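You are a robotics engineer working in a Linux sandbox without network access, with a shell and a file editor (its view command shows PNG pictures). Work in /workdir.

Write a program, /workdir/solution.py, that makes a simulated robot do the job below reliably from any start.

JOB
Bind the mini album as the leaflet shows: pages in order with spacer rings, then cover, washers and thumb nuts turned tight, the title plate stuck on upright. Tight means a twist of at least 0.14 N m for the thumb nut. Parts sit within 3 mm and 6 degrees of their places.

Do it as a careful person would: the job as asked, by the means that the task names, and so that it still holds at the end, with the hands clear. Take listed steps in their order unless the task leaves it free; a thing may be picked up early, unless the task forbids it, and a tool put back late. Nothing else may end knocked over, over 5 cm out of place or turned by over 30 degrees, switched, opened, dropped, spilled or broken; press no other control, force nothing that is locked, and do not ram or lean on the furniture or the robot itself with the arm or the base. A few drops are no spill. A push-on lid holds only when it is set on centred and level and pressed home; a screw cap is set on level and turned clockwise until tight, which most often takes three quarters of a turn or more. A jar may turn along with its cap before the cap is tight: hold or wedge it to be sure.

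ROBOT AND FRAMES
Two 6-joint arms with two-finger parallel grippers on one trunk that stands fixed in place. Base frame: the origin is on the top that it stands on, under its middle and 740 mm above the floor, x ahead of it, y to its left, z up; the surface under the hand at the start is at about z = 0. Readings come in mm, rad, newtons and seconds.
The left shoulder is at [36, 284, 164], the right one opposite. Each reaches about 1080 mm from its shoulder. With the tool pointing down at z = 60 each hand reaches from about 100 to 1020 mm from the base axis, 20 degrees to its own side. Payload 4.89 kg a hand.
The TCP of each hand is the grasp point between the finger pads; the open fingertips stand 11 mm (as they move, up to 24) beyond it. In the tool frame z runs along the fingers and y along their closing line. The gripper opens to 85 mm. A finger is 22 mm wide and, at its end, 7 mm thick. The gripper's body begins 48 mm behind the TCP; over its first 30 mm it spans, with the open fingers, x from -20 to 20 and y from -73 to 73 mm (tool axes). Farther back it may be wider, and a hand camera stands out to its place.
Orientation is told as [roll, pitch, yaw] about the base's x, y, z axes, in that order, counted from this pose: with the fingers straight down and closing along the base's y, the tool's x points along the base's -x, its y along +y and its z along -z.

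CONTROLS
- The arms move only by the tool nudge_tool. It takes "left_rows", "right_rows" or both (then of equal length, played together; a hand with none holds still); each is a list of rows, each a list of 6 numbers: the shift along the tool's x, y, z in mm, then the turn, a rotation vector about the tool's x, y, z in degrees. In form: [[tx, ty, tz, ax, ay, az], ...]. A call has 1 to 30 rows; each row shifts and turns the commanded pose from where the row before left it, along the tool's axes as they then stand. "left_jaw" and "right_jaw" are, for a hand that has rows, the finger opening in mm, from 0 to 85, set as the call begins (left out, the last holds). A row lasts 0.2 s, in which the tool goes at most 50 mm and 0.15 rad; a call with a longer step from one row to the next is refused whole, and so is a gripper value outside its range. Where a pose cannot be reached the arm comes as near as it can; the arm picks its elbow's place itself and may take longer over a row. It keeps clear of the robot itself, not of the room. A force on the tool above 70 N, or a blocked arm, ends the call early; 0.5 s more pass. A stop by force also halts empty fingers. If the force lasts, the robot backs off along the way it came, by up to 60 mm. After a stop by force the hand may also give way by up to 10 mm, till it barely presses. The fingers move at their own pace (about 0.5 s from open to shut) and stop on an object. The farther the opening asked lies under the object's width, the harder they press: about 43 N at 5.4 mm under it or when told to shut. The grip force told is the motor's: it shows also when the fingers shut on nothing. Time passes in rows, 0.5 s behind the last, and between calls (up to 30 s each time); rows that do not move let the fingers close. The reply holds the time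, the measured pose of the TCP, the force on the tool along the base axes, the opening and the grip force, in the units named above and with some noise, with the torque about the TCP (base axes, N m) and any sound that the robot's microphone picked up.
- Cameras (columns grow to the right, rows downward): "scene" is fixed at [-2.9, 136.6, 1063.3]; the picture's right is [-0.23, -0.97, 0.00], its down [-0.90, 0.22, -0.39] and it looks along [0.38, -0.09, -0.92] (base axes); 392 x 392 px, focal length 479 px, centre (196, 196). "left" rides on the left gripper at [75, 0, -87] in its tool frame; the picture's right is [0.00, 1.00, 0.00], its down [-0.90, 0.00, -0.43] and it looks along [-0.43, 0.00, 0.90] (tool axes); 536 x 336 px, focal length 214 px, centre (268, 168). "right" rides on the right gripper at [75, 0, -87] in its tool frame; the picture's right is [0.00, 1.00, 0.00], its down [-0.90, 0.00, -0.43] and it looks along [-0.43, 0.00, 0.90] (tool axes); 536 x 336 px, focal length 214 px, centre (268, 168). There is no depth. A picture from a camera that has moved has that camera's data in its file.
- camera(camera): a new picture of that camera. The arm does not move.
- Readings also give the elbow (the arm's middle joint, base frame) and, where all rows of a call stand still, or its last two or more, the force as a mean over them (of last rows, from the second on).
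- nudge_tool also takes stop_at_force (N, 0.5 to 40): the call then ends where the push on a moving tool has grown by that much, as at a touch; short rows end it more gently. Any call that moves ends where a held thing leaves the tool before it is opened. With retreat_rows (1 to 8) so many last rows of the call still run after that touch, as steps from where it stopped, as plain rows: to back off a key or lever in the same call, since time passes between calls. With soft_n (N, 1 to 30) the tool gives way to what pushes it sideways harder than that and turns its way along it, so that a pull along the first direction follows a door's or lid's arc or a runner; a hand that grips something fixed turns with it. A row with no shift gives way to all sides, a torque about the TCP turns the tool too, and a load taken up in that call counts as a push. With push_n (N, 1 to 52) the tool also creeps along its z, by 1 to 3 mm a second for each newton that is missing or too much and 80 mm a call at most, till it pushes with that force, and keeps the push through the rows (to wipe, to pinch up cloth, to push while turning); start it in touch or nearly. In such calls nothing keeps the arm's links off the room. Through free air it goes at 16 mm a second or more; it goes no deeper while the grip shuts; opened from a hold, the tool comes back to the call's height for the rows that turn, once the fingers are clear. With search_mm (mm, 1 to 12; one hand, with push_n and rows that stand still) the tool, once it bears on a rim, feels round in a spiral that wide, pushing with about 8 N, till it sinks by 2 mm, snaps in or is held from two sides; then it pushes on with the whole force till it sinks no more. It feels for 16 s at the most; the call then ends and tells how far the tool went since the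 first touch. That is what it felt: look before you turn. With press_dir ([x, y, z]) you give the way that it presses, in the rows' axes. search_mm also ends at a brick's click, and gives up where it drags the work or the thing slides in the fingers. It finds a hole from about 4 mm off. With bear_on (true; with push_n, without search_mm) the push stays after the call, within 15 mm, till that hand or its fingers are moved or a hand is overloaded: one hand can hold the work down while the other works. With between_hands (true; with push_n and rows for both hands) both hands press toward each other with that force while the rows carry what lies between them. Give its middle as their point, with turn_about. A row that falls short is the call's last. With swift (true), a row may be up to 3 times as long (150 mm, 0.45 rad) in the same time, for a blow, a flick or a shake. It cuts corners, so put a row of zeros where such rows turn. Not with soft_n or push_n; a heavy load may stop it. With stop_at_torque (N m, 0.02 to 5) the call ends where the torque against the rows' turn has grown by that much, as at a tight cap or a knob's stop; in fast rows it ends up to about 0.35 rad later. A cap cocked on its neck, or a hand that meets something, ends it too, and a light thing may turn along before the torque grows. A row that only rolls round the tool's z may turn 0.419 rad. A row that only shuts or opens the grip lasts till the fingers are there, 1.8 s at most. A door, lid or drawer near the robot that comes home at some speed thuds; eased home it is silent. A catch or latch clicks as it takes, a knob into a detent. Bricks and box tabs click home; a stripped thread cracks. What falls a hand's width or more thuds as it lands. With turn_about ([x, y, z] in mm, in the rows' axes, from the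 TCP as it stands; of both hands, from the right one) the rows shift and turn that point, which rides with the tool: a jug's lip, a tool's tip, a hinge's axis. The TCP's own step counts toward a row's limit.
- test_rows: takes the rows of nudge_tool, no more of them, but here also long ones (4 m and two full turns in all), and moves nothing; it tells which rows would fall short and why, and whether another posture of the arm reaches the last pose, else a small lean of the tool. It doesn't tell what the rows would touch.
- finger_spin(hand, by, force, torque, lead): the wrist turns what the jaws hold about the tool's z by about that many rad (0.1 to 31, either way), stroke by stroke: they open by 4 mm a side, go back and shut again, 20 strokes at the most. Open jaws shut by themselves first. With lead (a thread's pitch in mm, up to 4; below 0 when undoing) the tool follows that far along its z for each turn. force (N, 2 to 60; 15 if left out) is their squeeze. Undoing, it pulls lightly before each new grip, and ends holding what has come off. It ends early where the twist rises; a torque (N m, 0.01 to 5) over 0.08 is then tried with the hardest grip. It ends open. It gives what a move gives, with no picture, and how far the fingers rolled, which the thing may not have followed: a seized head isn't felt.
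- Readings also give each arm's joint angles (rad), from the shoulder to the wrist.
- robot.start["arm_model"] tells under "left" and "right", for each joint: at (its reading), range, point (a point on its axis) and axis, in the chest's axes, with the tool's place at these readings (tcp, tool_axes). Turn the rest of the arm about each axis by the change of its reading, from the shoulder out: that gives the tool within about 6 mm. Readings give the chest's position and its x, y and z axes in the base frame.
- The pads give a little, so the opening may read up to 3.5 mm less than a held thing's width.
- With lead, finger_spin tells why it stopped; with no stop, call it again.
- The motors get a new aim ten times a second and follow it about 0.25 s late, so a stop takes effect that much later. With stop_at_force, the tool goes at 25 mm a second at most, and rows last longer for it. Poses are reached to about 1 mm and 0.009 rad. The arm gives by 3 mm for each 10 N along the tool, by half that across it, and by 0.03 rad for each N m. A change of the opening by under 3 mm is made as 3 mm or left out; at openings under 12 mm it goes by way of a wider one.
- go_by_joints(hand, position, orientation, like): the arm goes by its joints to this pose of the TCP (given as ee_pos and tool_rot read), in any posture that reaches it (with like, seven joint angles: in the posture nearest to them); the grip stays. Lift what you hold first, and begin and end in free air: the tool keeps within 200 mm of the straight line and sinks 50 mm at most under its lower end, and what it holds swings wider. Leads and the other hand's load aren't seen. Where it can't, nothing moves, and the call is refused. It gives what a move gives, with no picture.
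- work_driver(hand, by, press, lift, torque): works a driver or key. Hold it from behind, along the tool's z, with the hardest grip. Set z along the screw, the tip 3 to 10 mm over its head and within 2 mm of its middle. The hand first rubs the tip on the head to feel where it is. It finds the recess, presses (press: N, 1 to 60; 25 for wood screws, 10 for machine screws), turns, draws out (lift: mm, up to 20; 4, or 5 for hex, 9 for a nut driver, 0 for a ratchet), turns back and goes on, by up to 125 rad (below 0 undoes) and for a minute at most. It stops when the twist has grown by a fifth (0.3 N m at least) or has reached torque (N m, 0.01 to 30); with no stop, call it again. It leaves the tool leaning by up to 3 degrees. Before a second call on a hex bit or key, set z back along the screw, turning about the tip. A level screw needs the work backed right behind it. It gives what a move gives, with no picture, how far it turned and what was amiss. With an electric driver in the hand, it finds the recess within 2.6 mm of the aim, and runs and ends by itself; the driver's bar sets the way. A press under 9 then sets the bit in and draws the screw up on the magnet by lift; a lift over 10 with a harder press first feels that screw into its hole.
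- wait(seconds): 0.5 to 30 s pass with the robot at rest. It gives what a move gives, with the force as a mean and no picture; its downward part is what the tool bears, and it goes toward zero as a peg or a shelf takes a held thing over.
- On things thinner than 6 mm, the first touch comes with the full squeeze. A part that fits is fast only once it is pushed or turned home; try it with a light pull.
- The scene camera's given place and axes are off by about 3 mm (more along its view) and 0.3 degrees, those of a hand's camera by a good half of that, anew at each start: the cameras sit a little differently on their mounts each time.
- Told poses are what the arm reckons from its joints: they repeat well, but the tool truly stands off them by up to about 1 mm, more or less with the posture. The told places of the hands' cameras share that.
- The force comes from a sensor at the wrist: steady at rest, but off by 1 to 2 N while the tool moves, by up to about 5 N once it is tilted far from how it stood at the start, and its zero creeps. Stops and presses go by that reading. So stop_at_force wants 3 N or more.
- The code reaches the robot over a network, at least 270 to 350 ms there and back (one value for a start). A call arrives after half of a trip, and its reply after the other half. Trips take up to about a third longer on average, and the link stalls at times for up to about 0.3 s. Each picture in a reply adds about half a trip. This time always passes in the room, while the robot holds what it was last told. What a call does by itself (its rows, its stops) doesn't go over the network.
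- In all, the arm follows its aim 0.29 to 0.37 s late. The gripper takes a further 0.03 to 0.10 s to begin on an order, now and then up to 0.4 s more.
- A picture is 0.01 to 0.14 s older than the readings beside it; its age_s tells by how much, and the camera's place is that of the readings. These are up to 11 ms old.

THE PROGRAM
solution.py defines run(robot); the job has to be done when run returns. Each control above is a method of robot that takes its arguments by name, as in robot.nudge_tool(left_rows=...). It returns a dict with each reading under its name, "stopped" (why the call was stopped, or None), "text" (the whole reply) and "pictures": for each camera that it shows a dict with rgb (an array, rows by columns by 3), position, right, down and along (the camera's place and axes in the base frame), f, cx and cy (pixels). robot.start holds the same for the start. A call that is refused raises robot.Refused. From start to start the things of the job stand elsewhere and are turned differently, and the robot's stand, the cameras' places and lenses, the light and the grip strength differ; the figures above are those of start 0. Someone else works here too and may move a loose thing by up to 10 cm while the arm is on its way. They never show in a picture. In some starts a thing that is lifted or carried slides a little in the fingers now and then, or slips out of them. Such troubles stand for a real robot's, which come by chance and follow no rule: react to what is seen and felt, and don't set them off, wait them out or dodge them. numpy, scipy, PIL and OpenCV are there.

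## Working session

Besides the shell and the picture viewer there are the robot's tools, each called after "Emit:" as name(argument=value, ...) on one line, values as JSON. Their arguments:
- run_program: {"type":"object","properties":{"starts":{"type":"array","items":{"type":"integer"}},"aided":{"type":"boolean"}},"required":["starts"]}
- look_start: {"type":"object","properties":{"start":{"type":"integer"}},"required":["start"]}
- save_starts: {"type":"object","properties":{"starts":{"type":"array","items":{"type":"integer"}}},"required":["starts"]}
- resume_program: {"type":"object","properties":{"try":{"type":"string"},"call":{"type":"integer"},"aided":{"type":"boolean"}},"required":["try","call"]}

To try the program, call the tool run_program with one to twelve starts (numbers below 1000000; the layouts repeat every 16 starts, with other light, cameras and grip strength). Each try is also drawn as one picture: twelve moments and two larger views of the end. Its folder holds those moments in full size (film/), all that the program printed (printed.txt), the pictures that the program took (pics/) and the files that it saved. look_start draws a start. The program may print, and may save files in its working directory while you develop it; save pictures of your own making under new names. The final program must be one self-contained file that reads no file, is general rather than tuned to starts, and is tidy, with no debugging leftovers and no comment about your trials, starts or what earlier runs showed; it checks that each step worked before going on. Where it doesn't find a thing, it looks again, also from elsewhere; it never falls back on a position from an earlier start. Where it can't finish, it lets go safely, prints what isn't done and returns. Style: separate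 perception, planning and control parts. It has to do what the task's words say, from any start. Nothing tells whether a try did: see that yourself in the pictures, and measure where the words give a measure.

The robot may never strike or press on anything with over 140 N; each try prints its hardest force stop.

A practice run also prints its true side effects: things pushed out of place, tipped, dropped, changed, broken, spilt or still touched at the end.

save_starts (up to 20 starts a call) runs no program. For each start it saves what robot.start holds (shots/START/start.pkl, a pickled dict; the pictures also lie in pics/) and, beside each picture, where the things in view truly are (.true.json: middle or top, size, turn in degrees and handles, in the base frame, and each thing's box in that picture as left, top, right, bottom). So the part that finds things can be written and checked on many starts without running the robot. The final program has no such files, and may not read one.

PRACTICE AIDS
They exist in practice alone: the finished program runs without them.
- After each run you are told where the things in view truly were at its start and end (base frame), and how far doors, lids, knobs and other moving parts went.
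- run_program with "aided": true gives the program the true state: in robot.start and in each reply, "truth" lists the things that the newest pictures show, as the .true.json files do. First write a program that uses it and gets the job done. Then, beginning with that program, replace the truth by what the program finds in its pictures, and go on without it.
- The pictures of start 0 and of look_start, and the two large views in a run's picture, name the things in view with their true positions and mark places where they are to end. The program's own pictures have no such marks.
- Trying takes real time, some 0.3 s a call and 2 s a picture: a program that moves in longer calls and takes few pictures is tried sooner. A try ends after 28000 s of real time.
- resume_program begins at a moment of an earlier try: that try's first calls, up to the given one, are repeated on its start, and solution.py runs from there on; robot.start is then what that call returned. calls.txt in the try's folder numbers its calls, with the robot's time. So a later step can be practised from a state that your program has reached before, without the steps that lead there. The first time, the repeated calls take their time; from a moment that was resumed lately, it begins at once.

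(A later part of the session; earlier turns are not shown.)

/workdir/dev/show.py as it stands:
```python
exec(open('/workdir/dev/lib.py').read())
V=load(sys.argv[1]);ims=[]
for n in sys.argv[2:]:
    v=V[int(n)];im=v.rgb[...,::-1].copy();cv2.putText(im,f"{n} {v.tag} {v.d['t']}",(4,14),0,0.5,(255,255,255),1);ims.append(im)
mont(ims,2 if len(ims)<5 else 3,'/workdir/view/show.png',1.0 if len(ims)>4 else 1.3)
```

```bash
cd /workdir && for s in 54 56; do echo == $s; awk '/== bind.*title/{f=1} f' runs/051_start$s/log.txt | grep -v "seated.*cover" | cut -c1-230; done; echo; grep -h "bear\|touch to 8[5-9]\|touch to 9" runs/051_start*/log.txt | grep "g 1[5-9]\|g 2\|g 3\|g 4" | grep "w 0\|w -0" | cut -c1-170
```

```text
== 54
[1229.9] == bind call 556 title plate at 59 mm
[1233.5]    again #114 title plate [369.71 289.11  20.06] yaw -0.2 tilt 0 {'label': 1.0} seen 1.0 moved [0.03 0.73 0.31] []
[1235.8]    again #115 title plate [369.74 289.07  19.7 ] yaw -0.1 tilt 0 {'label': 1.0} seen 2.0 moved [ 0.03 -0.04 -0.37] []
[1243.7]    took title plate shift 0 l p[369.3 289.5  42.6] aim[369.63 289.1   42.4 ] yaw 89.9 F[-0.7, 0.1, 1.0] Tz 0.0 w 21.6 g 0.2 want [369.74 289.07  42.4 ]
[1246.4]    inhand #116 title plate [1.46 1.39 0.  ] -0.01 {'label': 0.47} 0.78 [359.18  32.43  98.66] []
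[1246.4] >> title plate at 59 mm: it has shifted in the fingers
[1246.4] == recover call 567 title plate at 59 mm
[1295.1] stock [] missing ['title plate']
[1304.8] shift 126 [-0.15 -0.81 -0.18]
[1351.7] stock [('late', 366, 243, 16, 0.65, 0)] missing []
[1360.5]    again #141 title plate [366.24 243.27  16.1 ] yaw 1.2 tilt 0 {'label': 1.0} seen 1.0 moved [0.18 0.05 0.02] []
[1362.8]    again #142 title plate [366.26 243.3   15.78] yaw 1.2 tilt 0 {'label': 0.9} seen 2.0 moved [ 0.02  0.03 -0.31] []
[1370.8]    took title plate shift 0 l p[366.8 243.3  38. ] aim[366.2  243.32  38.48] yaw 91.1 F[-0.2, -0.1, 0.7] Tz -0.01 w 21.6 g 1.0 want [366.26 243.3   38.48]
[1373.3]    inhand #143 title plate [ 0.2  -0.17  0.  ] 0.08 {'label': 0.71} 0.60 [361.59  34.38  99.47] []
[1377.5]    touch to 83.3 l p[361.5  34.6  85.5] aim[361.14  34.68  85.5 ] yaw 89.3 F[-0.1, 0.2, 0.6] Tz -0.01 w 21.6 g 1.2
[1403.2] >> title plate at 59 mm: it wasn't felt under the fingertip
[1403.2] == recover call 672 title plate at 59 mm
[1430.6]    seated #145 title plate [361.49  34.73  61.86] yaw -1.0 tilt 0 {'label': 0.99} seen 2.0 off [0.48 0.26 0.06] []
[1430.6] >> bound: title plate at 59 mm
[1433.2] >> The album is bound.
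[1433.2] end, cpu 33.033505262
== 56
[1439.3] == bind call 745 title plate at 59 mm
[1442.8]    again #147 title plate [321.   338.39  19.75] yaw -0.2 tilt 0 {'label': 1.0} seen 1.0 moved [1.89 0.16 1.  ] []
[1445.1]    again #148 title plate [321.07 338.07  20.41] yaw -0.1 tilt 0 {'label': 1.0} seen 2.0 moved [ 0.08 -0.32  0.66] []
[1453.0]    took title plate shift 0 l p[319.7 338.2  42.8] aim[320.78 338.13  43.11] yaw 90.4 F[-0.3, 1.1, 0.0] Tz 0.0 w 21.6 g 1.3 want [321.07 338.07  43.11]
[1455.8]    inhand #149 title plate [ 0.41 -0.07 -0.  ] -0.09 {'label': 1.0} 0.60 [311.86  82.24  98.81] []
[1460.3]    touch to 83.7 l p[311.9  83.3  84.1] aim[311.83  83.52  84.1 ] yaw 89.9 F[-0.2, 1.0, -0.3] Tz 0.01 w 21.6 g 1.5
[1486.4] >> title plate at 59 mm: it wasn't felt under the fingertip
[1486.4] == recover call 769 title plate at 59 mm
[1513.8]    seated #151 title plate [311.62  83.86  63.54] yaw -0.4 tilt 0 {'label': 0.97} seen 2.0 off [0.02 0.65 1.74] []
[1513.8] >> bound: title plate at 59 mm
[1516.3] >> The album is bound.
[1516.3] end, cpu 25.956770831

[ 398.6]    touch to 86.7 l p[391.7  43.9  89.3] aim[391.81  43.98  89.3 ] yaw 0.3 F[0.2, 0.1, 1.6] Tz 0.01 w 15.6 g 21.9
[ 627.9]    touch to 85.9 l p[391.6 127.9  88.5] aim[392.16 127.81  88.5 ] yaw -0.1 F[0.1, 0.3, 1.5] Tz 0.02 w 15.6 g 21.2
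[ 673.2]    touch to 86.8 l p[391.5  43.8  89.3] aim[391.33  43.95  89.3 ] yaw 0.1 F[0.3, 0.5, 1.7] Tz 0.01 w 16.0 g 21.6
[ 778.1]    touch to 90.5 l p[391.6 128.4  93.4] aim[391.24 128.64  93.4 ] yaw -0.0 F[0.0, -0.3, 1.6] Tz 0.0 w 24.2 g 21.7
[ 868.9]    touch to 90.6 l p[390.4 127.2  93.8] aim[390.43 127.46  93.8 ] yaw 0.2 F[0.3, -0.9, 1.4] Tz 0.0 w 20.3 g 21.8
[1375.8]    touch to 88.0 l p[364.2  84.   90.9] aim[363.85  84.17  90.9 ] yaw 6.2 F[0.5, 0.8, 1.3] Tz -0.02 w 0.0 g 18.0
[1381.4]    bear 17.2 l p[364.4  83.8  89.6] aim[363.85  84.17  83.9 ] yaw 6.3 F[-1.6, 4.3, 17.2] Tz -0.03 w 0.0 g 17.8
[ 148.1]    touch to 86.4 l p[392.4 125.4  89.3] aim[392.22 125.39  89.3 ] yaw 0.0 F[0.1, -0.1, 1.1] Tz -0.03 w 16.1 g 27.8
[ 191.3]    touch to 86.3 l p[392.8  41.5  89.3] aim[392.48  41.47  89.3 ] yaw -0.1 F[0.5, -0.1, 0.5] Tz -0.01 w 16.1 g 27.4
[ 446.6]    touch to 85.8 l p[391.9  41.5  88.1] aim[391.94  41.25  88.1 ] yaw 0.0 F[0.4, -0.2, 0.6] Tz -0.01 w 16.1 g 27.9
[ 538.7]    touch to 85.7 l p[391.5 125.4  88.4] aim[391.3  125.31  88.4 ] yaw -0.0 F[0.4, -0.5, 1.0] Tz -0.01 w 16.1 g 27.6
[ 676.1]    touch to 86.1 l p[391.5 125.5  89.4] aim[391.84 125.64  89.4 ] yaw 0.0 F[0.5, -0.7, 0.6] Tz 0.0 w 15.6 g 27.9
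[ 805.1]    touch to 90.0 l p[391.  125.4  92.4] aim[391.02 125.19  92.4 ] yaw 0.1 F[0.4, 0.4, 0.3] Tz -0.01 w 24.0 g 27.7
[ 890.1]    touch to 90.2 l p[391.  126.1  93.2] aim[391.46 125.9   93.2 ] yaw -0.2 F[0.5, -0.8, 1.2] Tz 0.0 w 20.8 g 27.2
[1100.7]    touch to 90.7 l p[389.4  42.   92.7] aim[388.53  42.13  92.7 ] yaw -0.9 F[0.9, -0.4, 0.6] Tz 0.02 w 20.4 g 27.7
[1361.6]    touch to 88.0 l p[364.   83.3  90.8] aim[363.67  83.82  90.8 ] yaw 6.2 F[0.6, -0.1, 1.9] Tz 0.03 w 0.0 g 22.6
[1367.1]    bear 18.0 l p[364.   83.1  89.6] aim[363.67  83.82  83.8 ] yaw 6.2 F[-1.7, 3.4, 18.0] Tz 0.03 w 0.0 g 22.7
[ 191.4]    touch to 86.8 l p[341.7  43.1  90. ] aim[341.75  43.6   90.  ] yaw -0.2 F[-0.6, -0.5, 1.2] Tz 0.0 w 15.8 g 35.2
[ 362.5]    touch to 86.1 l p[341.9 128.6  88.9] aim[341.84 128.58  88.9 ] yaw 0.2 F[0.6, -0.9, -0.2] Tz 0.01 w 15.5 g 35.9
[ 406.2]    touch to 86.5 l p[342.1  44.3  89.1] aim[341.97  44.37  89.1 ] yaw -0.0 F[0.1, -1.2, -0.2] Tz 0.0 w 15.8 g 35.9
[ 545.1]    touch to 87.2 l p[342.7  44.1  90.6] aim[342.    44.36  90.6 ] yaw 0.1 F[0.8, -1.2, 0.5] Tz 0.02 w 15.5 g 35.5
[ 640.5]    touch to 86.4 l p[341.2 128.7  90. ] aim[341.61 128.35  90.  ] yaw 0.4 F[0.5, -0.6, 1.0] Tz 0.01 w 15.5 g 35.4
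[ 929.4]    touch to 90.8 l p[340.2 127.8  94.1] aim[340.13 127.82  94.1 ] yaw -0.1 F[0.3, -1.0, 0.4] Tz 0.01 w 20.8 g 35.9
[1134.6]    touch to 91.2 l p[341.2  43.3  94.5] aim[340.61  43.52  94.5 ] yaw 0.1 F[0.5, -1.8, 1.1] Tz 0.02 w 20.5 g 35.6
[1383.2]    touch to 88.6 l p[313.3  84.3  91. ] aim[313.39  84.82  91.  ] yaw 7.4 F[-0.2, -0.2, 1.8] Tz -0.02 w 0.0 g 28.8
[1388.8]    bear 18.3 l p[313.5  84.1  89.8] aim[313.39  84.82  84.  ] yaw 7.5 F[-2.6, 4.2, 18.3] Tz -0.05 w 0.0 g 29.2
[ 147.3]    touch to 86.0 l p[392.5  26.9  88.8] aim[392.74  26.62  88.8 ] yaw -0.1 F[-0.4, 0.3, 1.1] Tz 0.02 w 16.0 g 37.1
[ 193.9]    touch to 85.6 l p[393.2 -57.2  88.2] aim[392.39 -57.21  88.2 ] yaw -0.1 F[-0.6, -0.1, 0.4] Tz 0.02 w 15.7 g 38.0
[ 291.6]    touch to 85.9 l p[392.3  26.1  88.8] aim[392.49  26.41  88.8 ] yaw 0.4 F[-0.5, -0.1, 0.9] Tz -0.01 w 15.7 g 37.5
[ 430.7]    touch to 85.6 l p[392.9  25.9  88.6] aim[392.73  25.85  88.6 ] yaw 0.3 F[0.1, 0.1, 1.4] Tz 0.03 w 15.7 g 37.8
[ 475.6]    touch to 85.5 l p[392.2 -58.2  87.8] aim[392.32 -58.11  87.8 ] yaw 0.4 F[0.2, -0.1, 1.3] Tz 0.03 w 15.7 g 37.8
[ 620.0]    touch to 85.9 l p[392.1 -58.3  87.9] aim[392.05 -58.21  87.9 ] yaw 0.1 F[0.0, 0.1, 1.8] Tz -0.01 w 15.7 g 37.8
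[ 809.3]    touch to 90.5 l p[391.5  26.8  93. ] aim[391.66  26.63  93.  ] yaw 0.1 F[0.6, 0.4, 0.8] Tz 0.0 w 20.8 g 37.8
[1010.8]    touch to 90.3 l p[392.5 -57.9  94.7] aim[392.73 -57.55  94.7 ] yaw -0.2 F[0.9, 0.8, 0.9] Tz -0.02 w 20.3 g 37.8
[1254.7]    touch to 87.6 l p[364.8 -16.6  90.3] aim[364.54 -16.41  90.3 ] yaw 7.2 F[0.5, 0.5, 1.5] Tz -0.01 w 0.0 g 30.3
[1260.2]    bear 15.6 l p[364.7 -16.8  89.3] aim[364.54 -16.41  83.3 ] yaw 7.2 F[-1.5, 4.5, 15.6] Tz -0.02 w 0.0 g 30.5
[ 171.2]    touch to 85.3 l p[343.7 127.6  88.6] aim[343.59 127.5   88.6 ] yaw 0.1 F[0.2, 0.1, 0.6] Tz 0.01 w 15.7 g 30.8
[ 419.6]    touch to 85.9 l p[343.2  43.9  89.1] aim[343.21  44.17  89.1 ] yaw -0.0 F[0.0, 0.2, 1.0] Tz 0.0 w 16.0 g 30.7
[ 426.3]    touch to 85.9 l p[343.5  43.8  89.1] aim[343.21  44.17  89.1 ] yaw -0.0 F[-0.4, -0.2, 0.2] Tz -0.01 w 16.0 g 30.7
[ 612.0]    touch to 86.3 l p[343.5 128.   88.8] aim[342.85 127.62  88.8 ] yaw -0.4 F[-0.6, -0.4, 1.0] Tz 0.0 w 16.0 g 31.2
[ 892.4]    touch to 85.8 r p[343.  127.8  88.4] aim[342.96 127.87  88.4 ] yaw -0.5 F[0.1, -0.5, 0.7] Tz 0.02 w 16.0 g 31.1
[1243.1]    touch to 95.7 l p[341.9 128.8  98.6] aim[341.6 128.4  98.6] yaw -0.4 F[-1.5, -1.1, 0.6] Tz 0.0 w 21.2 g 31.2
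[1249.8]    touch to 90.9 l p[341.8 128.   94.7] aim[341.6 128.4  94.7] yaw -0.4 F[-0.7, -0.6, 0.3] Tz -0.02 w 20.9 g 31.1
[1459.5]    touch to 90.8 l p[340.5  43.6  93.4] aim[340.22  44.05  93.4 ] yaw -0.5 F[-0.7, -0.4, 0.1] Tz 0.0 w 20.3 g 31.3
[1712.0]    touch to 88.0 l p[314.2  84.9  90.4] aim[314.09  85.26  90.4 ] yaw 6.6 F[-0.7, 0.8, 1.7] Tz -0.08 w 0.0 g 25.2
[1717.6]    bear 17.1 l p[314.2  84.4  89.2] aim[314.09  85.26  83.4 ] yaw 6.7 F[-2.7, 4.4, 17.1] Tz -0.07 w 0.0 g 25.2
[ 325.3]    touch to 87.1 l p[391.2  -8.3  89.3] aim[391.44  -8.18  89.3 ] yaw -0.0 F[0.1, 0.2, 1.2] Tz 0.0 w 15.6 g 43.1
[ 454.9]    touch to 86.8 l p[391.3  -8.   88.9] aim[391.16  -7.82  88.9 ] yaw -0.1 F[-0.5, -0.3, 1.2] Tz -0.01 w 16.0 g 43.0
[ 656.5]    touch to 86.1 l p[390.9  -8.2  89.3] aim[391.    -7.94  89.3 ] yaw -0.4 F[-0.7, 0.2, 1.1] Tz -0.01 w 15.6 g 43.1
[ 821.8]    touch to 90.6 l p[390.4  76.1  94. ] aim[390.38  75.92  94.  ] yaw -0.1 F[-0.1, -0.5, 0.8] Tz -0.01 w 20.4 g 42.8
[1024.1]    touch to 90.9 l p[390.4  -7.9  94.6] aim[390.16  -7.8   94.6 ] yaw -0.1 F[-0.5, 0.2, 0.8] Tz 0.01 w 20.8 g 42.5
[ 188.8]    touch to 87.3 l p[390.4 -57.2  89.5] aim[390.77 -57.2   89.5 ] yaw -0.1 F[0.5, 0.1, 1.1] Tz 0.01 w 15.9 g 24.0
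[ 443.9]    touch to 95.7 l p[392.4 -57.9  97.5] aim[392.36 -57.59  97.5 ] yaw 0.1 F[0.1, 0.7, 1.1] Tz 0.03 w 15.6 g 23.1
[ 534.3]    touch to 85.5 l p[392.2  26.4  86.5] aim[391.95  26.56  86.5 ] yaw -0.3 F[0.5, 0.8, 0.4] Tz 0.0 w 15.9 g 23.6
[ 580.2]    touch to 86.2 l p[391.4 -57.5  89. ] aim[391.5  -57.52  89.  ] yaw -0.1 F[0.6, -0.1, 1.0] Tz 0.0 w 15.9 g 24.0
[ 703.8]    touch to 89.6 l p[390.3 -57.8  91.9] aim[390.35 -57.83  91.9 ] yaw -0.2 F[0.6, 1.5, 0.4] Tz 0.01 w 24.0 g 23.8
[ 741.7]    touch to 90.5 l p[390.   26.8  93.7] aim[390.48  26.82  93.7 ] yaw -0.2 F[0.7, -0.1, 1.0] Tz 0.0 w 20.4 g 23.9
[1355.3]    touch to 87.9 l p[363.3 -15.4  90.7] aim[363.24 -15.15  90.7 ] yaw 5.8 F[-0.3, 1.2, 1.5] Tz -0.1 w 0.0 g 19.3
[1360.9]    bear 15.9 l p[363.1 -15.6  89.6] aim[363.24 -15.15  83.7 ] yaw 5.8 F[-2.3, 4.7, 15.9] Tz -0.11 w 0.0 g 19.5
[ 180.5]    touch to 96.1 l p[342.2  41.   98. ] aim[341.85  41.17  98.  ] yaw -0.4 F[0.3, 0.0, -0.2] Tz -0.01 w 16.1 g 40.5
[ 344.9]    touch to 87.3 l p[342.6 125.   90. ] aim[342.91 125.34  90.  ] yaw -0.3 F[0.0, -0.6, 0.9] Tz 0.0 w 15.6 g 41.1
[ 385.6]    touch to 96.6 l p[342.6  41.   98.9] aim[342.39  41.28  98.9 ] yaw -0.3 F[-1.0, 1.9, 0.4] Tz 0.0 w 15.6 g 40.3
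[ 392.2]    touch to 87.6 l p[342.6  41.3  91.9] aim[342.39  41.28  91.9 ] yaw -0.3 F[-0.4, 0.5, 1.1] Tz -0.01 w 15.6 g 40.9
[ 479.1]    touch to 87.0 l p[341.9 125.   89.9] aim[342.17 125.28  89.9 ] yaw 0.0 F[0.2, 0.5, 1.0] Tz -0.01 w 16.1 g 40.8
[ 518.3]    touch to 95.6 l p[342.9  41.4  96.7] aim[342.5   41.33  96.7 ] yaw -0.0 F[0.1, 0.2, 0.6] Tz -0.01 w 15.6 g 40.9
[ 700.2]    touch to 95.6 l p[342.4 124.5  97. ] aim[342.57 124.7   97.  ] yaw -0.4 F[0.3, 0.7, 0.4] Tz 0.0 w 15.6 g 41.0
[ 828.5]    touch to 87.0 l p[341.3  41.   88.7] aim[341.11  40.95  88.7 ] yaw -0.2 F[-0.5, 0.7, 0.4] Tz 0.02 w 15.6 g 40.6
[ 907.2]    touch to 90.9 l p[341.5 124.7  94.4] aim[341.64 124.81  94.4 ] yaw -0.2 F[-0.7, 0.8, 0.6] Tz 0.01 w 23.9 g 40.8
[ 964.8]    touch to 91.2 l p[341.   40.9  93.8] aim[340.81  40.96  93.8 ] yaw -0.2 F[0.0, 1.4, -0.1] Tz 0.01 w 23.9 g 41.0
[1010.6]    touch to 90.8 l p[341.3 125.1  95. ] aim[341.59 125.22  95.  ] yaw -0.2 F[-1.7, 1.2, -0.5] Tz 0.0 w 20.3 g 41.0
[1212.5]    touch to 96.3 l p[340.8  40.6 100.1] aim[341.07  40.94 100.1 ] yaw -0.3 F[-0.4, 1.4, -1.0] Tz 0.02 w 20.3 g 40.6
[1219.3]    touch to 91.5 l p[341.3  41.   96.6] aim[341.07  40.94  96.6 ] yaw -0.3 F[-0.2, 0.7, 0.1] Tz 0.01 w 20.3 g 40.6
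[1225.9]    touch to 91.5 l p[341.3  41.2  96.6] aim[341.07  40.94  96.6 ] yaw -0.3 F[-0.1, 1.1, 0.1] Tz 0.01 w 20.3 g 40.6
[ 150.7]    touch to 85.6 l p[341.5  76.3  89.3] aim[341.39  76.47  89.3 ] yaw -0.0 F[0.0, -0.2, 0.2] Tz 0.01 w 16.1 g 20.9
[ 194.5]    touch to 85.5 l p[341.2  -7.6  88.6] aim[341.25  -7.61  88.6 ] yaw -0.0 F[-0.3, -0.1, 0.7] Tz 0.0 w 15.6 g 20.6
[ 363.5]    touch to 85.9 l p[341.   76.8  88.1] aim[340.94  76.88  88.1 ] yaw -0.1 F[0.3, -0.4, -0.3] Tz 0.0 w 16.1 g 20.9
[ 541.9]    touch to 86.2 l p[342.5  77.4  89.6] aim[342.29  76.96  89.6 ] yaw -0.1 F[0.1, -0.5, 0.7] Tz -0.02 w 16.1 g 20.8
[ 771.4]    touch to 85.6 l p[342.1  -7.7  89.3] aim[342.34  -7.06  89.3 ] yaw -0.2 F[-1.2, -0.4, 0.8] Tz -0.02 w 15.6 g 20.8
[ 901.4]    touch to 90.0 l p[340.9  -8.2  92.5] aim[340.71  -7.56  92.5 ] yaw -0.1 F[-1.2, -0.3, -0.1] Tz -0.05 w 23.9 g 20.6
[ 939.4]    touch to 90.4 l p[340.2  77.1  93.2] aim[340.38  76.91  93.2 ] yaw -0.1 F[-0.6, -0.3, 0.3] Tz -0.07 w 20.3 g 21.0
[1515.4]    touch to 87.7 l p[313.4  34.6  90.5] aim[313.36  34.75  90.5 ] yaw 6.0 F[0.6, -0.2, 2.1] Tz -0.02 w 0.0 g 17.0
[1521.0]    bear 17.9 l p[313.2  34.4  89. ] aim[313.36  34.75  83.5 ] yaw 6.1 F[-1.5, 3.7, 17.9] Tz -0.03 w 0.0 g 17.3
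[ 144.1]    touch to 86.4 l p[391.4 125.6  88.6] aim[391.2  125.59  88.6 ] yaw 0.1 F[0.2, -0.4, 1.2] Tz 0.01 w 16.0 g 36.9
[ 189.7]    touch to 86.5 l p[390.9  41.9  88.5] aim[391.16  41.68  88.5 ] yaw 0.1 F[0.3, -0.3, 0.7] Tz 0.01 w 16.0 g 36.9
[ 348.6]    touch to 86.2 l p[390.2 126.5  89.4] aim[390.48 126.16  89.4 ] yaw 0.1 F[0.3, -0.3, 0.9] Tz 0.01 w 16.0 g 37.1
[ 517.0]    touch to 85.8 l p[390.7  42.1  88.6] aim[390.8   41.96  88.6 ] yaw 0.2 F[0.4, -0.8, 1.4] Tz 0.0 w 16.0 g 36.7
[ 810.5]    touch to 86.7 l p[391.4  41.2  90. ] aim[391.63  41.18  90.  ] yaw 0.1 F[-0.3, -0.2, 0.6] Tz 0.01 w 15.6 g 37.0
[ 977.6]    touch to 90.9 l p[390.9 126.3  93.8] aim[390.82 126.23  93.8 ] yaw -0.4 F[-0.5, -0.3, 0.8] Tz -0.01 w 20.3 g 37.0
[1182.0]    touch to 91.0 l p[389.8  41.6  93.9] aim[389.7   41.93  93.9 ] yaw -0.7 F[0.3, -1.3, 0.3] Tz -0.01 w 20.7 g 36.9
[1423.5]    touch to 88.1 l p[363.3  82.9  90.4] aim[363.14  82.97  90.4 ] yaw 6.6 F[0.3, -0.2, 1.7] Tz 0.04 w 0.0 g 29.6
[1429.0]    bear 17.8 l p[363.1  82.6  89.4] aim[363.14  82.97  83.4 ] yaw 6.7 F[-2.1, 3.2, 17.8] Tz 0.02 w 0.0 g 29.9
[ 156.2]    touch to 87.8 l p[342.8  75.4  89.7] aim[342.12  75.62  89.7 ] yaw 0.1 F[0.1, 0.0, 0.7] Tz -0.01 w 16.0 g 35.1
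[ 383.1]    touch to 87.5 l p[341.8  75.7  89.6] aim[341.82  75.64  89.6 ] yaw 0.2 F[-0.4, 0.3, 1.1] Tz 0.0 w 16.0 g 34.8
[ 659.1]    touch to 87.1 l p[341.3  76.7  89.7] aim[341.1   76.53  89.7 ] yaw -0.3 F[-0.5, 0.1, 0.9] Tz -0.01 w 16.0 g 34.8
[ 849.4]    touch to 90.4 l p[341.3  76.2  94.6] aim[341.13  76.86  94.6 ] yaw 0.3 F[-0.6, 0.4, 1.1] Tz -0.03 w 23.9 g 34.3
[ 896.0]    touch to 90.6 l p[341.   -7.1  94.4] aim[341.17  -7.03  94.4 ] yaw -0.3 F[-0.8, -0.3, 0.7] Tz -0.01 w 23.9 g 35.6
[ 943.2]    touch to 90.7 l p[341.2  77.1  95. ] aim[341.3  77.2  95. ] yaw -0.2 F[-1.1, -0.8, 0.1] Tz -0.01 w 20.5 g 34.9
[1148.2]    touch to 90.4 l p[340.2  -8.   93.6] aim[340.28  -7.59  93.6 ] yaw -0.6 F[-0.1, -0.5, 0.8] Tz -0.01 w 20.9 g 34.7
[1401.8]    touch to 88.4 l p[314.3  33.9  91. ] aim[313.72  34.3   91.  ] yaw 6.2 F[1.9, -0.1, 3.2] Tz 0.11 w 0.0 g 28.3
[1407.4]    bear 18.9 l p[314.1  33.8  89.8] aim[313.72  34.3   84.  ] yaw 6.2 F[0.3, 4.1, 18.9] Tz 0.12 w 0.0 g 28.2
```

```bash
cd /workdir && awk '/== bind.*purple/{f=1} /bound: purple/{f=0} f' runs/051_start58/log.txt | cut -c1-200
```

```text
[ 533.7] == bind call 327 purple page at 44 mm
[ 538.2]    again #76 purple page [ 265.1  -170.39   21.5 ] yaw 0.0 tilt 0 {'hole': 1.0, 'outline': 1.0, 'photo': 1.0} seen 1.0 moved [-0.27  0.2  -0.4 ] []
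[ 540.4]    again #77 purple page [ 265.21 -170.43   21.3 ] yaw 0.0 tilt 0 {'hole': 0.97, 'outline': 1.0, 'photo': 1.0} seen 1.8 moved [ 0.11 -0.04 -0.2 ] []
[ 546.8]    took purple page shift 0 l p[ 259.3 -170.7   44.4] aim[ 259.15 -170.53   44.7 ] yaw -90.3 F[0.1, -0.4, 0.2] Tz 0.0 w 24.2 g 36.6 want [ 259.21 -170.43   44.7 ]
[ 549.7]    inhand #78 purple page [ 0.31 -0.22  0.  ] -0.01 {'hole': 0.92, 'outline': 0.96, 'photo': 1.0} 0.69 [371.42  83.65  98.96] []
[ 553.2]    weigh -0.3
[ 558.8]    touch to 97.3 l p[366.2  82.7  97.6] aim[365.35  83.06  97.6 ] yaw -90.2 F[-0.2, 0.5, 1.0] Tz 0.05 w 24.2 g 37.1
[ 563.7]    push 2.5 l p[366.1  82.1  94.3] aim[365.35  83.06  93.67] yaw -90.2 F[-0.2, 1.6, 0.3] Tz 0.04 w 24.2 g 37.0
[ 566.0]    touch to 88.3 l p[366.4  82.2  92.6] aim[365.35  83.06  92.6 ] yaw -90.2 F[-0.4, 0.4, 0.7] Tz 0.04 w 24.2 g 36.1
[ 570.9]    push 2.5 l p[366.2  82.6  91.8] aim[365.35  83.06  91.17] yaw -90.2 F[0.5, 2.8, 2.1] Tz 0.05 w 24.2 g 37.4
[ 572.6]    touch to 88.3 l p[366.1  82.7  91.8] aim[365.35  83.06  91.8 ] yaw -90.2 F[-0.8, -0.2, 0.7] Tz 0.01 w 24.2 g 36.8
[ 577.5]    push 2.5 l p[365.8  82.4  92.2] aim[365.35  83.06  91.58] yaw -90.1 F[0.6, 2.1, 0.6] Tz 0.02 w 24.2 g 36.8
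[ 579.0]    touch to 88.3 l p[365.8  82.5  91.9] aim[365.35  83.06  91.9 ] yaw -90.1 F[-0.1, 1.1, 0.2] Tz -0.01 w 24.2 g 36.9
[ 584.0]    push 2.5 l p[366.2  82.5  91.9] aim[365.35  83.06  91.28] yaw -90.1 F[0.2, 2.0, 2.0] Tz 0.01 w 24.2 g 36.6
[ 585.4]    touch to 88.3 l p[366.1  82.6  91.9] aim[365.35  83.06  91.9 ] yaw -90.1 F[-0.3, 0.1, 0.8] Tz 0.0 w 24.2 g 36.4
[ 590.3]    push 2.5 l p[366.2  82.5  91.8] aim[365.35  83.06  91.17] yaw -90.1 F[1.0, 2.3, 2.1] Tz 0.01 w 24.2 g 36.8
[ 592.0]    touch to 88.3 l p[366.   82.6  91.8] aim[365.35  83.06  91.8 ] yaw -90.1 F[0.0, -0.3, 0.7] Tz 0.02 w 24.2 g 36.9
[ 596.9]    push 2.5 l p[365.7  82.5  91.8] aim[365.35  83.06  91.17] yaw -90.1 F[-0.5, 1.2, 2.6] Tz 0.01 w 24.2 g 36.4
[ 598.6]    touch to 88.3 l p[365.9  82.5  92. ] aim[365.35  83.06  92.  ] yaw -90.1 F[-0.2, -0.1, 1.3] Tz -0.01 w 24.2 g 36.7
[ 603.5]    push 2.5 l p[365.9  82.4  92. ] aim[365.35  83.06  91.38] yaw -90.1 F[0.6, 2.0, 2.1] Tz 0.02 w 24.2 g 37.0
[ 605.1]    touch to 88.3 l p[365.7  82.5  92. ] aim[365.35  83.06  92.  ] yaw -90.1 F[-0.1, -0.4, 0.6] Tz -0.01 w 24.2 g 37.0
[ 610.0]    push 2.5 l p[365.9  82.2  92.2] aim[365.35  83.06  91.58] yaw -90.0 F[0.1, 1.4, 0.4] Tz 0.03 w 24.2 g 37.1
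[ 614.0]    weigh -0.7
[ 614.0] >> purple page at 44 mm: it doesn't slide down the posts
[ 614.0] == recover call 358 purple page at 44 mm
[ 625.8]    touch to 41.7 l p[ 259.3 -170.3   44.2] aim[ 259.31 -170.47   44.2 ] yaw -90.1 F[0.7, -1.1, 0.9] Tz 0.0 w 24.2 g 36.7
[ 661.2] stock [(' nut', 272, -76, 13, 0.98, 0), (' nut', 469, 144, 13, 0.97, 0), ('late', 369, 338, 18, 0.96, 0), ('over', 469, -170, 18, 0.93, 0), ('sher', 458, -40, 18, 0.93, 0), ('sher', 459, 209,
[ 665.0]    seated #87 yellow page [371.09  83.11  39.28] yaw -0.1 tilt 0 {'outline': 0.9, 'photo': 0.73} seen 1.7 off [-0.02 -0.49  0.28] []
[ 665.0]    seated #87 yellow page [371.09  83.11  39.28] yaw -0.2 tilt 0 {'outline': 0.9, 'photo': 0.72} seen 1.7 off [-0.03 -0.49  0.28] []
[ 669.5]    again #88 purple page [ 265.31 -169.98   21.4 ] yaw -0.2 tilt 0 {'hole': 1.0, 'outline': 1.0, 'photo': 1.0} seen 1.0 moved [-0.05 -0.06 -0.23] []
[ 671.7]    again #89 purple page [ 265.32 -169.94   21.17] yaw -0.2 tilt 0 {'hole': 1.0, 'outline': 0.99, 'photo': 1.0} seen 1.8 moved [ 0.01  0.03 -0.23] []
[ 678.1]    took purple page shift 0 l p[ 258.9 -169.9   44.9] aim[ 259.18 -169.9    44.57] yaw -90.3 F[0.9, -0.7, 1.0] Tz 0.01 w 24.2 g 36.6 want [ 259.32 -169.93   44.57]
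[ 681.1]    inhand #90 purple page [ 0.13 -0.25 -0.  ] 0.09 {'hole': 1.0, 'outline': 1.0, 'photo': 1.0} 0.69 [370.62  83.55  99.12] []
[ 684.6]    weigh 0.4
[ 692.4]    touch to 89.0 l p[365.   83.2  92.4] aim[365.27  83.05  92.4 ] yaw -90.3 F[-0.2, -0.7, 0.4] Tz 0.0 w 24.2 g 36.7
[ 697.4]    push 2.5 l p[365.4  83.2  91.5] aim[365.27  83.05  90.88] yaw -90.3 F[-0.7, -0.2, 0.7] Tz 0.03 w 24.2 g 36.7
[ 704.1]    touch to 70.4 l p[364.9  83.2  73.5] aim[365.27  83.05  73.5 ] yaw -90.3 F[0.3, -0.4, 1.3] Tz 0.01 w 24.2 g 36.7
[ 713.2]    seated #92 purple page [371.06  83.08  50.18] yaw -0.3 tilt 0 {'outline': 0.94, 'photo': 0.84} seen 1.7 off [-0.03 -0.03  0.28] []
[ 713.2]    seated #92 purple page [371.06  83.08  50.18] yaw -0.3 tilt 0 {'outline': 0.94, 'photo': 0.84} seen 1.7 off [-0.03 -0.03  0.28] []
[ 713.2]    seated #92 purple page [371.06  83.08  50.17] yaw -0.3 tilt 0 {'outline': 0.94, 'photo': 0.84} seen 1.7 off [-0.03 -0.03  0.27] []
```

```bash
cd /workdir && tail -32 runs/051_start56/full.txt | cut -c1-190; echo; awk '$1>=556 && $1<=580' runs/051_start54/full.txt | cut -c1-200; python dev/show.py 051_start54 115 116 140 141 142 143
```

```text
751 1446.9 nudge_ l 2 {} [319.6, 338.4, 57.3] [-0.002, 0.0, 1.569] [-0.4, 1.0, -0.5] 34.1 0.1 []
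752 1449.5 nudge_ l 8 {'stop_at_force': 5} [319.7, 338.2, 42.7] [-0.002, 0.0, 1.569] [0.0, 0.8, -1.7] 34.1 0.1 []
753 1451.3 nudge_ l 3 {'left_jaw': 26.0} [319.6, 338.2, 42.6] [-0.002, 0.0, 1.578] [0.4, 1.2, -0.7] 26.0 0.1 []
754 1453.0 nudge_ l 3 {'left_jaw': 21.2} [319.7, 338.2, 42.8] [-0.002, 0.0, 1.578] [-0.3, 1.1, 0.0] 21.6 1.3 []
755 1455.8 nudge_ l 9 {} [311.8, 82.8, 121.4] [0.0, -0.005, 1.569] [-0.4, 0.4, -0.8] 21.6 0.9 []
757 1457.7 nudge_ l 2 {} [311.9, 83.5, 87.6] [0.002, -0.003, 1.569] [-0.2, 0.7, -0.4] 21.6 1.4 []
758 1460.3 nudge_ l 8 {'stop_at_force': 3.0} [311.9, 83.3, 84.1] [0.0, -0.003, 1.569] [-0.2, 1.0, -0.3] 21.6 1.5 ['stopped in row 8 (left hand): the force on the tool changed by as much']
759 1462.1 nudge_ l 3 {'left_jaw': 30.0} [311.9, 83.3, 84.1] [0.0, -0.003, 1.569] [-0.2, 1.3, -0.2] 30.4 0.1 []
760 1463.5 nudge_ l 2 {} [311.7, 83.5, 109.2] [0.0, -0.003, 1.569] [-0.5, 0.4, -0.7] 30.4 0.1 []
761 1465.3 nudge_ l 3 {'left_jaw': 0.0} [311.7, 83.5, 109.1] [0.0, -0.003, 1.569] [-0.3, 0.6, -0.7] 0.0 33.4 []
762 1469.0 nudge_ l 14 {'left_jaw': 0.0} [313.4, 81.4, 108.0] [0.351, -0.353, -0.01] [-0.4, 0.8, -0.1] 0.0 33.3 []
763 1471.2 nudge_ l 6 {'stop_at_force': 3.0} [314.3, 81.1, 95.2] [0.351, -0.353, -0.009] [-1.3, 1.0, 0.3] 0.0 33.2 []
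764 1474.2 nudge_ l 10 {'stop_at_force': 3.0} [314.1, 81.2, 90.0] [0.351, -0.353, -0.009] [-0.8, 1.3, 2.8] 0.0 33.2 []
765 1477.0 nudge_ l 9 {} [314.1, 81.2, 97.1] [0.351, -0.353, -0.009] [-0.9, -0.2, -0.1] 0.0 33.0 []
766 1478.4 nudge_ l 2 {'left_jaw': 0.0} [313.7, 81.3, 108.3] [0.351, -0.353, -0.009] [-0.3, 0.5, -0.5] 0.0 32.8 []
767 1480.6 nudge_ l 6 {'stop_at_force': 3.0} [313.9, 81.0, 95.3] [0.351, -0.353, -0.009] [-0.9, 0.3, 0.0] 0.0 32.9 []
768 1483.6 nudge_ l 10 {'stop_at_force': 3.0} [313.8, 81.3, 89.9] [0.351, -0.353, -0.009] [0.1, 1.0, 2.4] 0.0 33.1 []
769 1486.4 nudge_ l 9 {} [313.9, 81.3, 96.5] [0.349, -0.344, -0.009] [-0.8, 0.3, -0.2] 0.0 32.4 []
770 1488.0 nudge_ l 3 {} [313.8, 81.3, 96.5] [0.349, -0.344, -0.009] [-0.8, 0.3, -0.4] 0.0 33.2 []
771 1489.3 nudge_ l 2 {} [313.7, 81.3, 122.9] [0.349, -0.344, -0.009] [-0.9, 0.4, -0.3] 0.0 33.1 []
772 1490.9 nudge_ l 3 {'left_jaw': 0.0} [313.7, 81.3, 122.8] [0.349, -0.344, -0.009] [-1.1, 0.3, -0.3] 0.0 32.7 []
773 1492.3 nudge_ l 2 {'left_jaw': 0.0} [313.5, 81.6, 108.1] [0.351, -0.344, -0.008] [-0.6, 0.3, -0.3] 0.0 33.3 []
774 1494.5 nudge_ l 6 {'stop_at_force': 3.0} [313.8, 81.2, 95.5] [0.351, -0.344, -0.008] [-1.1, -0.4, -0.1] 0.0 32.6 []
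775 1497.5 nudge_ l 10 {'stop_at_force': 3.0} [313.9, 81.1, 90.2] [0.351, -0.344, -0.008] [-0.9, 0.6, 2.4] 0.0 33.1 []
776 1500.2 nudge_ l 9 {} [313.7, 81.4, 96.9] [0.349, -0.344, -0.009] [-0.8, 0.5, -0.1] 0.0 33.1 []
777 1501.6 nudge_ l 2 {'left_jaw': 0.0} [313.5, 81.5, 108.9] [0.351, -0.353, -0.009] [-0.8, 0.0, -0.4] 0.0 33.1 []
778 1503.8 nudge_ l 6 {'stop_at_force': 3.0} [313.5, 81.2, 95.5] [0.351, -0.353, -0.009] [-0.2, 0.9, 0.3] 0.0 32.7 []
779 1506.8 nudge_ l 10 {'stop_at_force': 3.0} [313.5, 81.3, 89.9] [0.351, -0.353, -0.009] [-0.4, 1.6, 2.7] 0.0 32.5 []
780 1509.6 nudge_ l 9 {} [313.5, 81.1, 96.3] [0.351, -0.353, -0.009] [-0.7, 0.4, -0.2] 0.0 33.1 []
781 1511.8 nudge_ l 6 {'left_jaw': 70.0} [369.2, 54.9, 136.9] [0.002, 0.0, -0.008] [-1.0, 1.1, -1.3] 69.9 0.1 []
783 1513.8 nudge_ l 3 {'left_jaw': 70.0} [369.4, 110.8, 136.0] [0.0, -0.002, -0.008] [-0.5, 1.0, -1.0] 69.9 0.0 []
785 1516.3 nudge_ l 5 {'left_jaw': 60.0} [304.4, 84.3, 270.3] [0.0, 0.002, 0.002] [0.3, 1.4, -0.5] 60.1 0.0 []

556 1229.9 nudge_ l 3 {'left_jaw': 31.0} [388.5, -8.0, 89.3] [-0.003, -0.003, 0.497] [-0.1, -0.1, 0.8] 30.8 0.1 []
558 1233.5 nudge_ l 11 {'left_jaw': 33.0} [367.7, 333.3, 137.1] [-0.002, -0.002, 1.577] [-0.3, -0.5, 1.0] 33.6 0.0 []
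560 1235.8 nudge_ l 4 {'left_jaw': 33.0} [368.9, 289.5, 77.6] [0.002, -0.002, 1.569] [-0.4, -0.5, 0.7] 33.6 0.0 []
562 1237.6 nudge_ l 2 {} [369.2, 289.2, 56.5] [0.002, -0.002, 1.569] [0.1, 0.3, 1.4] 33.6 0.1 []
563 1240.2 nudge_ l 8 {'stop_at_force': 5} [369.2, 289.5, 42.6] [0.002, -0.002, 1.569] [-0.3, 0.6, 1.0] 33.6 0.0 []
564 1242.0 nudge_ l 3 {'left_jaw': 26.0} [369.3, 289.4, 42.6] [0.0, -0.002, 1.569] [-0.4, 0.7, 0.9] 25.6 0.0 []
565 1243.7 nudge_ l 3 {'left_jaw': 21.2} [369.3, 289.5, 42.6] [0.0, -0.002, 1.569] [-0.7, 0.1, 1.0] 21.6 0.2 []
566 1246.4 nudge_ l 9 {} [360.7, 34.5, 121.2] [0.002, -0.004, 1.569] [0.0, 0.6, 0.4] 21.6 0.1 []
568 1248.5 nudge_ l 3 {} [361.0, 34.5, 121.2] [0.002, -0.002, 1.569] [0.0, 0.8, 0.1] 21.6 0.2 []
570 1251.9 nudge_ l 10 {} [368.8, 289.2, 62.2] [0.002, -0.002, 1.567] [-0.2, -0.2, 1.1] 21.6 0.0 []
571 1258.1 nudge_ l 26 {'stop_at_force': 3.0} [369.5, 289.2, 41.0] [0.0, -0.002, 1.569] [-0.2, 0.1, 1.5] 21.6 0.1 []
572 1259.5 nudge_ l 2 {} [369.5, 289.1, 42.1] [0.0, -0.002, 1.569] [-0.2, 0.1, 0.5] 21.6 0.1 []
573 1261.3 nudge_ l 3 {'left_jaw': 30.0} [369.6, 289.1, 42.1] [0.0, -0.002, 1.569] [-0.5, -0.2, 0.8] 29.6 0.0 []
574 1262.6 nudge_ l 2 {} [369.4, 289.3, 67.1] [0.0, -0.002, 1.569] [-0.2, 0.0, 0.2] 29.6 0.1 []
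575 1266.8 nudge_ l 16 {} [354.4, 34.2, 169.8] [0.002, 0.002, 0.004] [-0.3, 0.7, 0.5] 29.6 0.1 []
577 1270.3 nudge_ l 11 {'left_jaw': 85.0} [372.8, 278.5, 172.6] [0.0, -0.178, -1.22] [-0.2, 0.2, 1.4] 85.2 0.1 []
580 1273.7 nudge_ l 8 {'left_jaw': 85.0} [445.2, 236.1, 145.0] [-0.001, 0.351, -0.614] [-1.1, 0.6, -0.3] 85.2 0.1 []
```

View /workdir/view/show.png

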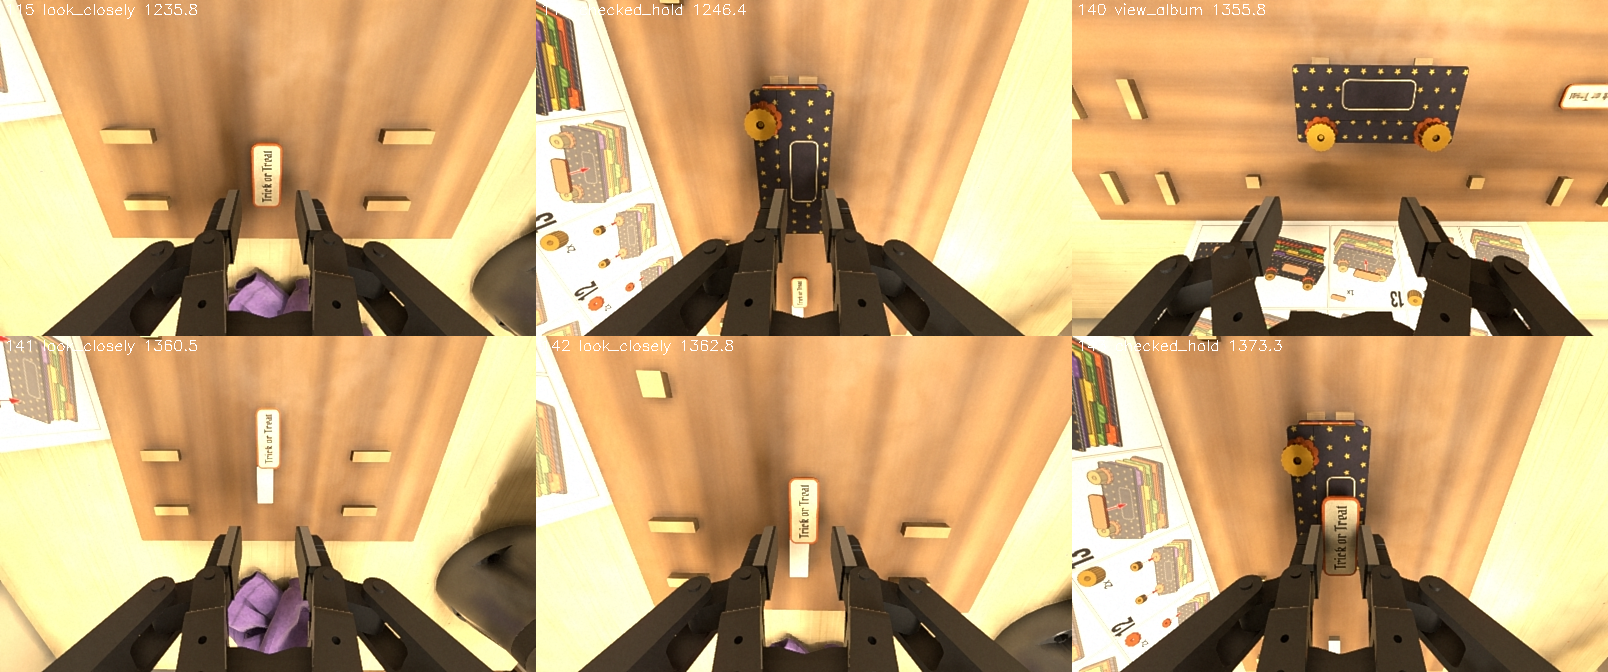

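```bash
cd /workdir && for r in runs/039* runs/046* runs/051*; do grep -A1 "took title" $r/log.txt | grep -v "^--" | sed -e 's/.*F\[.*Tz [-0-9.]* //' -e 's/want.*//' -e 's/.*inhand #[0-9]* title plate//' -e 's/{.label.: \([0-9.]*\)}.*/\1/' | tr '\n' ' '; echo ${r:5}; done; grep -l -i "broken\|crack" runs/*/printed.txt runs/*/log.txt runs/*/full.txt 2>/dev/null | head -20
```

```text
039_start16
w 21.6 g 0.9  [1470.1] shift 146 [-0.59  0.96 -0.04] 039_start17
w 21.7 g 1.3   [ 0.04 -0.09  0.  ] -0.09 1.0 039_start19
w 21.6 g 0.6   [-0.17 -0.03  0.  ] -0.10 1.0 039_start20
w 21.6 g 0.2   [-0.29 -0.08  0.  ] -0.10 1.0 039_start21
w 21.5 g 0.0  [1286.3] shift 118 [0.13 1.1  0.  ] 039_start22
w 21.5 g 1.2   [ 0.5   0.31 -0.  ] -0.03 1.0 039_start23
w 21.5 g 0.8   [ 0.51  0.17 -0.  ] -0.08 1.0 039_start25
039_start26
w 21.5 g 1.2   [0.23 0.1  0.  ] -0.07 1.0 039_start27
039_start29
w 21.6 g 0.8   [0.14 0.11 0.  ] -0.13 1.0 039_start31
w 21.5 g 0.4   [ 0.45  0.19 -0.  ] -0.13 1.0 046_start16
w 21.6 g 1.0  [1428.2] shift 141 [-0.16  0.96  0.04] 046_start17
w 21.6 g 1.1   [ 0.45 -0.03 -0.  ] -0.12 1.0 046_start24
w 21.8 g 1.6   [-0.13 -0.07  0.  ] -0.13 1.0 046_start26
w 21.6 g 1.1   [ 0.2  -0.08  0.  ] -0.10 1.0 046_start28
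w 21.6 g 0.6   [0.37 0.17 0.  ] -0.10 1.0 046_start29
w 21.6 g 1.3   [0.01 0.01 0.  ] -0.10 1.0 046_start30
w 21.6 g 0.6   [ 0.27  0.12 -0.  ] -0.03 1.0 046_start34
w 21.5 g 0.8   [-0.08  0.13 -0.  ] -0.07 1.0 046_start37
w 21.6 g 1.5  w 21.6 g 1.3 ['head pan, tilt: [-0.009, 1.108]'] 046_start38
w 21.6 g 1.0   [-0.2   0.09  0.  ] -0.08 1.0 046_start41
w 21.6 g 0.5   [0.77 0.17 0.  ] 0.01 1.0 046_start47
w 21.4 g 1.2   [ 0.45  0.01 -0.  ] -0.12 1.0 051_start48
w 21.6 g 0.3   [-0.16 -0.02 -0.  ] -0.11 1.0 051_start49
w 21.4 g 1.3   [ 0.38  0.07 -0.  ] -0.11 1.0 051_start50
051_start51
w 21.6 g 1.2   [-0.13 -0.19 -0.  ] -0.04 1.0 051_start52
w 21.6 g 0.4  w 21.6 g 0.7 ['head pan, tilt: [0.244, 1.112]'] 051_start53
w 21.6 g 0.2   [1.46 1.39 0.  ] -0.01 0.47 w 21.6 g 1.0   [ 0.2  -0.17  0.  ] 0.08 0.71 051_start54
w 21.6 g 1.1   [ 0.59  0.18 -0.  ] -0.01 1.0 051_start55
w 21.6 g 1.3   [ 0.41 -0.07 -0.  ] -0.09 1.0 051_start56
w 21.6 g 1.0  w 21.6 g 1.5 ['head pan, tilt: [0.126, 1.117]'] 051_start57
w 21.4 g 1.7   [-0.57 -0.19 -0.  ] -0.03 1.0 051_start58
w 21.7 g 0.7   [0.14 0.16 0.  ] -0.10 1.0 051_start59
runs/011_start0/log.txt
runs/012_start0/log.txt
runs/012_start13/log.txt
runs/012_start4/log.txt
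runs/013_start0/log.txt
runs/013_start13/log.txt
runs/013_start4/log.txt
```

```bash
cd /workdir && grep -h -i "crack" runs/01[123]*/log.txt | cut -c1-260 | head -8; for r in 029 030 032 033 034; do echo == $r; cat runs/${r}_start8/printed.txt | cut -c1-300; done; grep -h "took title" runs/01[4-9]*/log.txt runs/02*/log.txt runs/03[0-8]*/log.txt | sed -e 's/.*F\[.*Tz [-0-9.]* //' -e 's/want.*//' | tr '\n' ';'
```

```text
grip [370.2, 339.8, 41.8] [0.002, -0.004, 1.571] F [0.2, 0.2, 0.4] T [-0.02, 0.02, -0.01] w 16.1 9.8 t 813.9 ['heard: crack']
RESYNC [369.61208496 340.37800977  41.98488172] [-0.  0.  0.] [ 0. -0. -0.] ['heard: crack', 'stopped in row 4 (left hand): the held thing left the tool; the commanded pose is now the measured one']
grip 20 [369.6, 340.4, 42.0] [0.0, 0.0, 1.567] F [0.0, 0.0, 0.5] T [0.01, 0.01, 0.0] w 20.3 0.0 t 34.2 ['heard: crack', 'stopped in row 4 (left hand): the held thing left the tool; the commanded pose is now the measured one']
grip 15 [369.6, 240.1, 42.3] [0.0, 0.0, 1.569] F [0.0, 0.2, 0.1] T [-0.05, 0.01, 0.0] w 17.9 11.5 t 51.2 ['heard: crack']
grip 15 [369.9, 239.5, 41.5] [0.0, -0.002, 1.567] F [0.6, 0.2, 0.3] T [-0.04, 0.08, 0.01] w 17.5 15.4 t 50.8 ['heard: crack']
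RESYNC [370.  340.   41.7] [0.3 0.1 0. ] [0. 0. 0.] ['heard: crack', 'stopped in row 5 (left hand): the held thing left the tool; the commanded pose is now the measured one']
RESYNC [370.         240.          37.79411765] [0.  0.3 0.1] [-0.  0. -0.] ['heard: crack', 'stopped in row 4 (left hand): the held thing left the tool; the commanded pose is now the measured one']
RESYNC [370.  240.   36.2] [ 0.3 -0.1  0.2] [0. 0. 0.] ['heard: crack', 'stopped in row 5 (left hand): the held thing left the tool; the commanded pose is now the measured one']
== 029
The album is bound.
== 030
shove True [0.0, 0.1, -0.3] [('cover', [320.0, 87.0, 57.0], -91.0), ('plate', [313.0, 87.0, 62.0], -91.0)] [('cover', [320.0, 86.0, 57.0], -90.0), ('plate', [312.0, 85.0, 62.0], -90.0)]
pressed 4
shove False [0.0, -0.6, 0.1] [('cover', [320.0, 86.0, 57.0], -90.0), ('plate', [312.0, 85.0, 62.0], -90.0)] [('cover', [320.0, 87.0, 57.0], -91.0), ('plate', [313.0, 88.0, 62.0], -90.0)]
pressed 9
shove True [-0.6, 1.2, -0.5] [('cover', [320.0, 87.0, 57.0], -91.0), ('plate', [313.0, 88.0, 62.0], -90.0)] [('cover', [320.0, 86.0, 57.0], -90.0), ('plate', [313.0, 87.0, 62.0], -90.0)]
pressed 20
shove False [-0.3, -0.7, -0.2] [('cover', [320.0, 86.0, 57.0], -90.0), ('plate', [313.0, 87.0, 62.0], -90.0)] [('cover', [321.0, 87.0, 57.0], -91.0), ('plate', [313.0, 89.0, 62.0], -90.0)]
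Stopped: x
Not done: title plate at 59 mm
== 032
Stopped: the left arm stopped: it fell short
Not done: title plate at 59 mm
== 033
grip 56.7 20.7 [('cover', [320.0, 86.0, 57.0], 0), ('plate', [313.0, 87.0, 62.0], 0)]
0 [('cover', [320.0, 87.0, 225.0], 0), ('plate', [312.0, 88.0, 230.0], 0)]
-30 [('cover', [320.0, 80.0, 227.0], 30), ('plate', [313.0, 83.0, 230.0], 30)]
-60 [('cover', [320.0, 75.0, 232.0], 60), ('plate', [313.0, 80.0, 233.0], 60)]
-85 [('cover', [320.0, 73.0, 237.0], 85), ('plate', [312.0, 78.0, 237.0], 85)]
-105 [('cover', [320.0, 74.0, 242.0], 105), ('plate', [313.0, 78.0, 240.0], 105)]
-125 [('cover', [321.0, 76.0, 246.0], 125), ('plate', [313.0, 79.0, 243.0], 125)]
[('cover', [323.0, 86.0, 59.0], 4), ('plate', [315.0, 87.0, 64.0], 4)]
Stopped: x
Not done: title plate at 59 mm
== 034
grip 56.7 17.2 [('cover', [320.0, 87.0, 57.0], 0), ('plate', [313.0, 87.0, 62.0], 0)]
0 [('cover', [320.0, 86.0, 224.0], 0), ('plate', [313.0, 86.0, 228.0], 0)]
-30 [('cover', [321.0, 79.0, 227.0], 30), ('plate', [313.0, 81.0, 230.0], 30)]
-60 [('cover', [321.0, 73.0, 232.0], 60), ('plate', [313.0, 77.0, 234.0], 60)]
-85 [('cover', [320.0, 71.0, 238.0], 85), ('plate', [313.0, 75.0, 238.0], 85)]
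-105 [('cover', [320.0, 71.0, 244.0], 105), ('plate', [313.0, 76.0, 242.0], 105)]
-125 [('cover', [320.0, 74.0, 249.0], 125), ('plate', [313.0, 77.0, 246.0], 125)]
[('cover', [321.0, 85.0, 59.0], 2), ('plate', [313.0, 85.0, 64.0], 2)]
Stopped: x
Not done: title plate at 59 mm
w 21.6 g 1.4 ;w 21.7 g 0.9 ;w 21.6 g 0.6 ;w 21.6 g 0.9 ;w 21.6 g 0.7 ;w 21.6 g 0.2 ;w 21.6 g 0.2 ;w 21.6 g 0.2 ;w 21.6 g 0.2 ;w 21.6 g 0.2 ;w 21.6 g 0.2 ;w 21.6 g 0.8 ;w 21.5 g 0.6 ;
```

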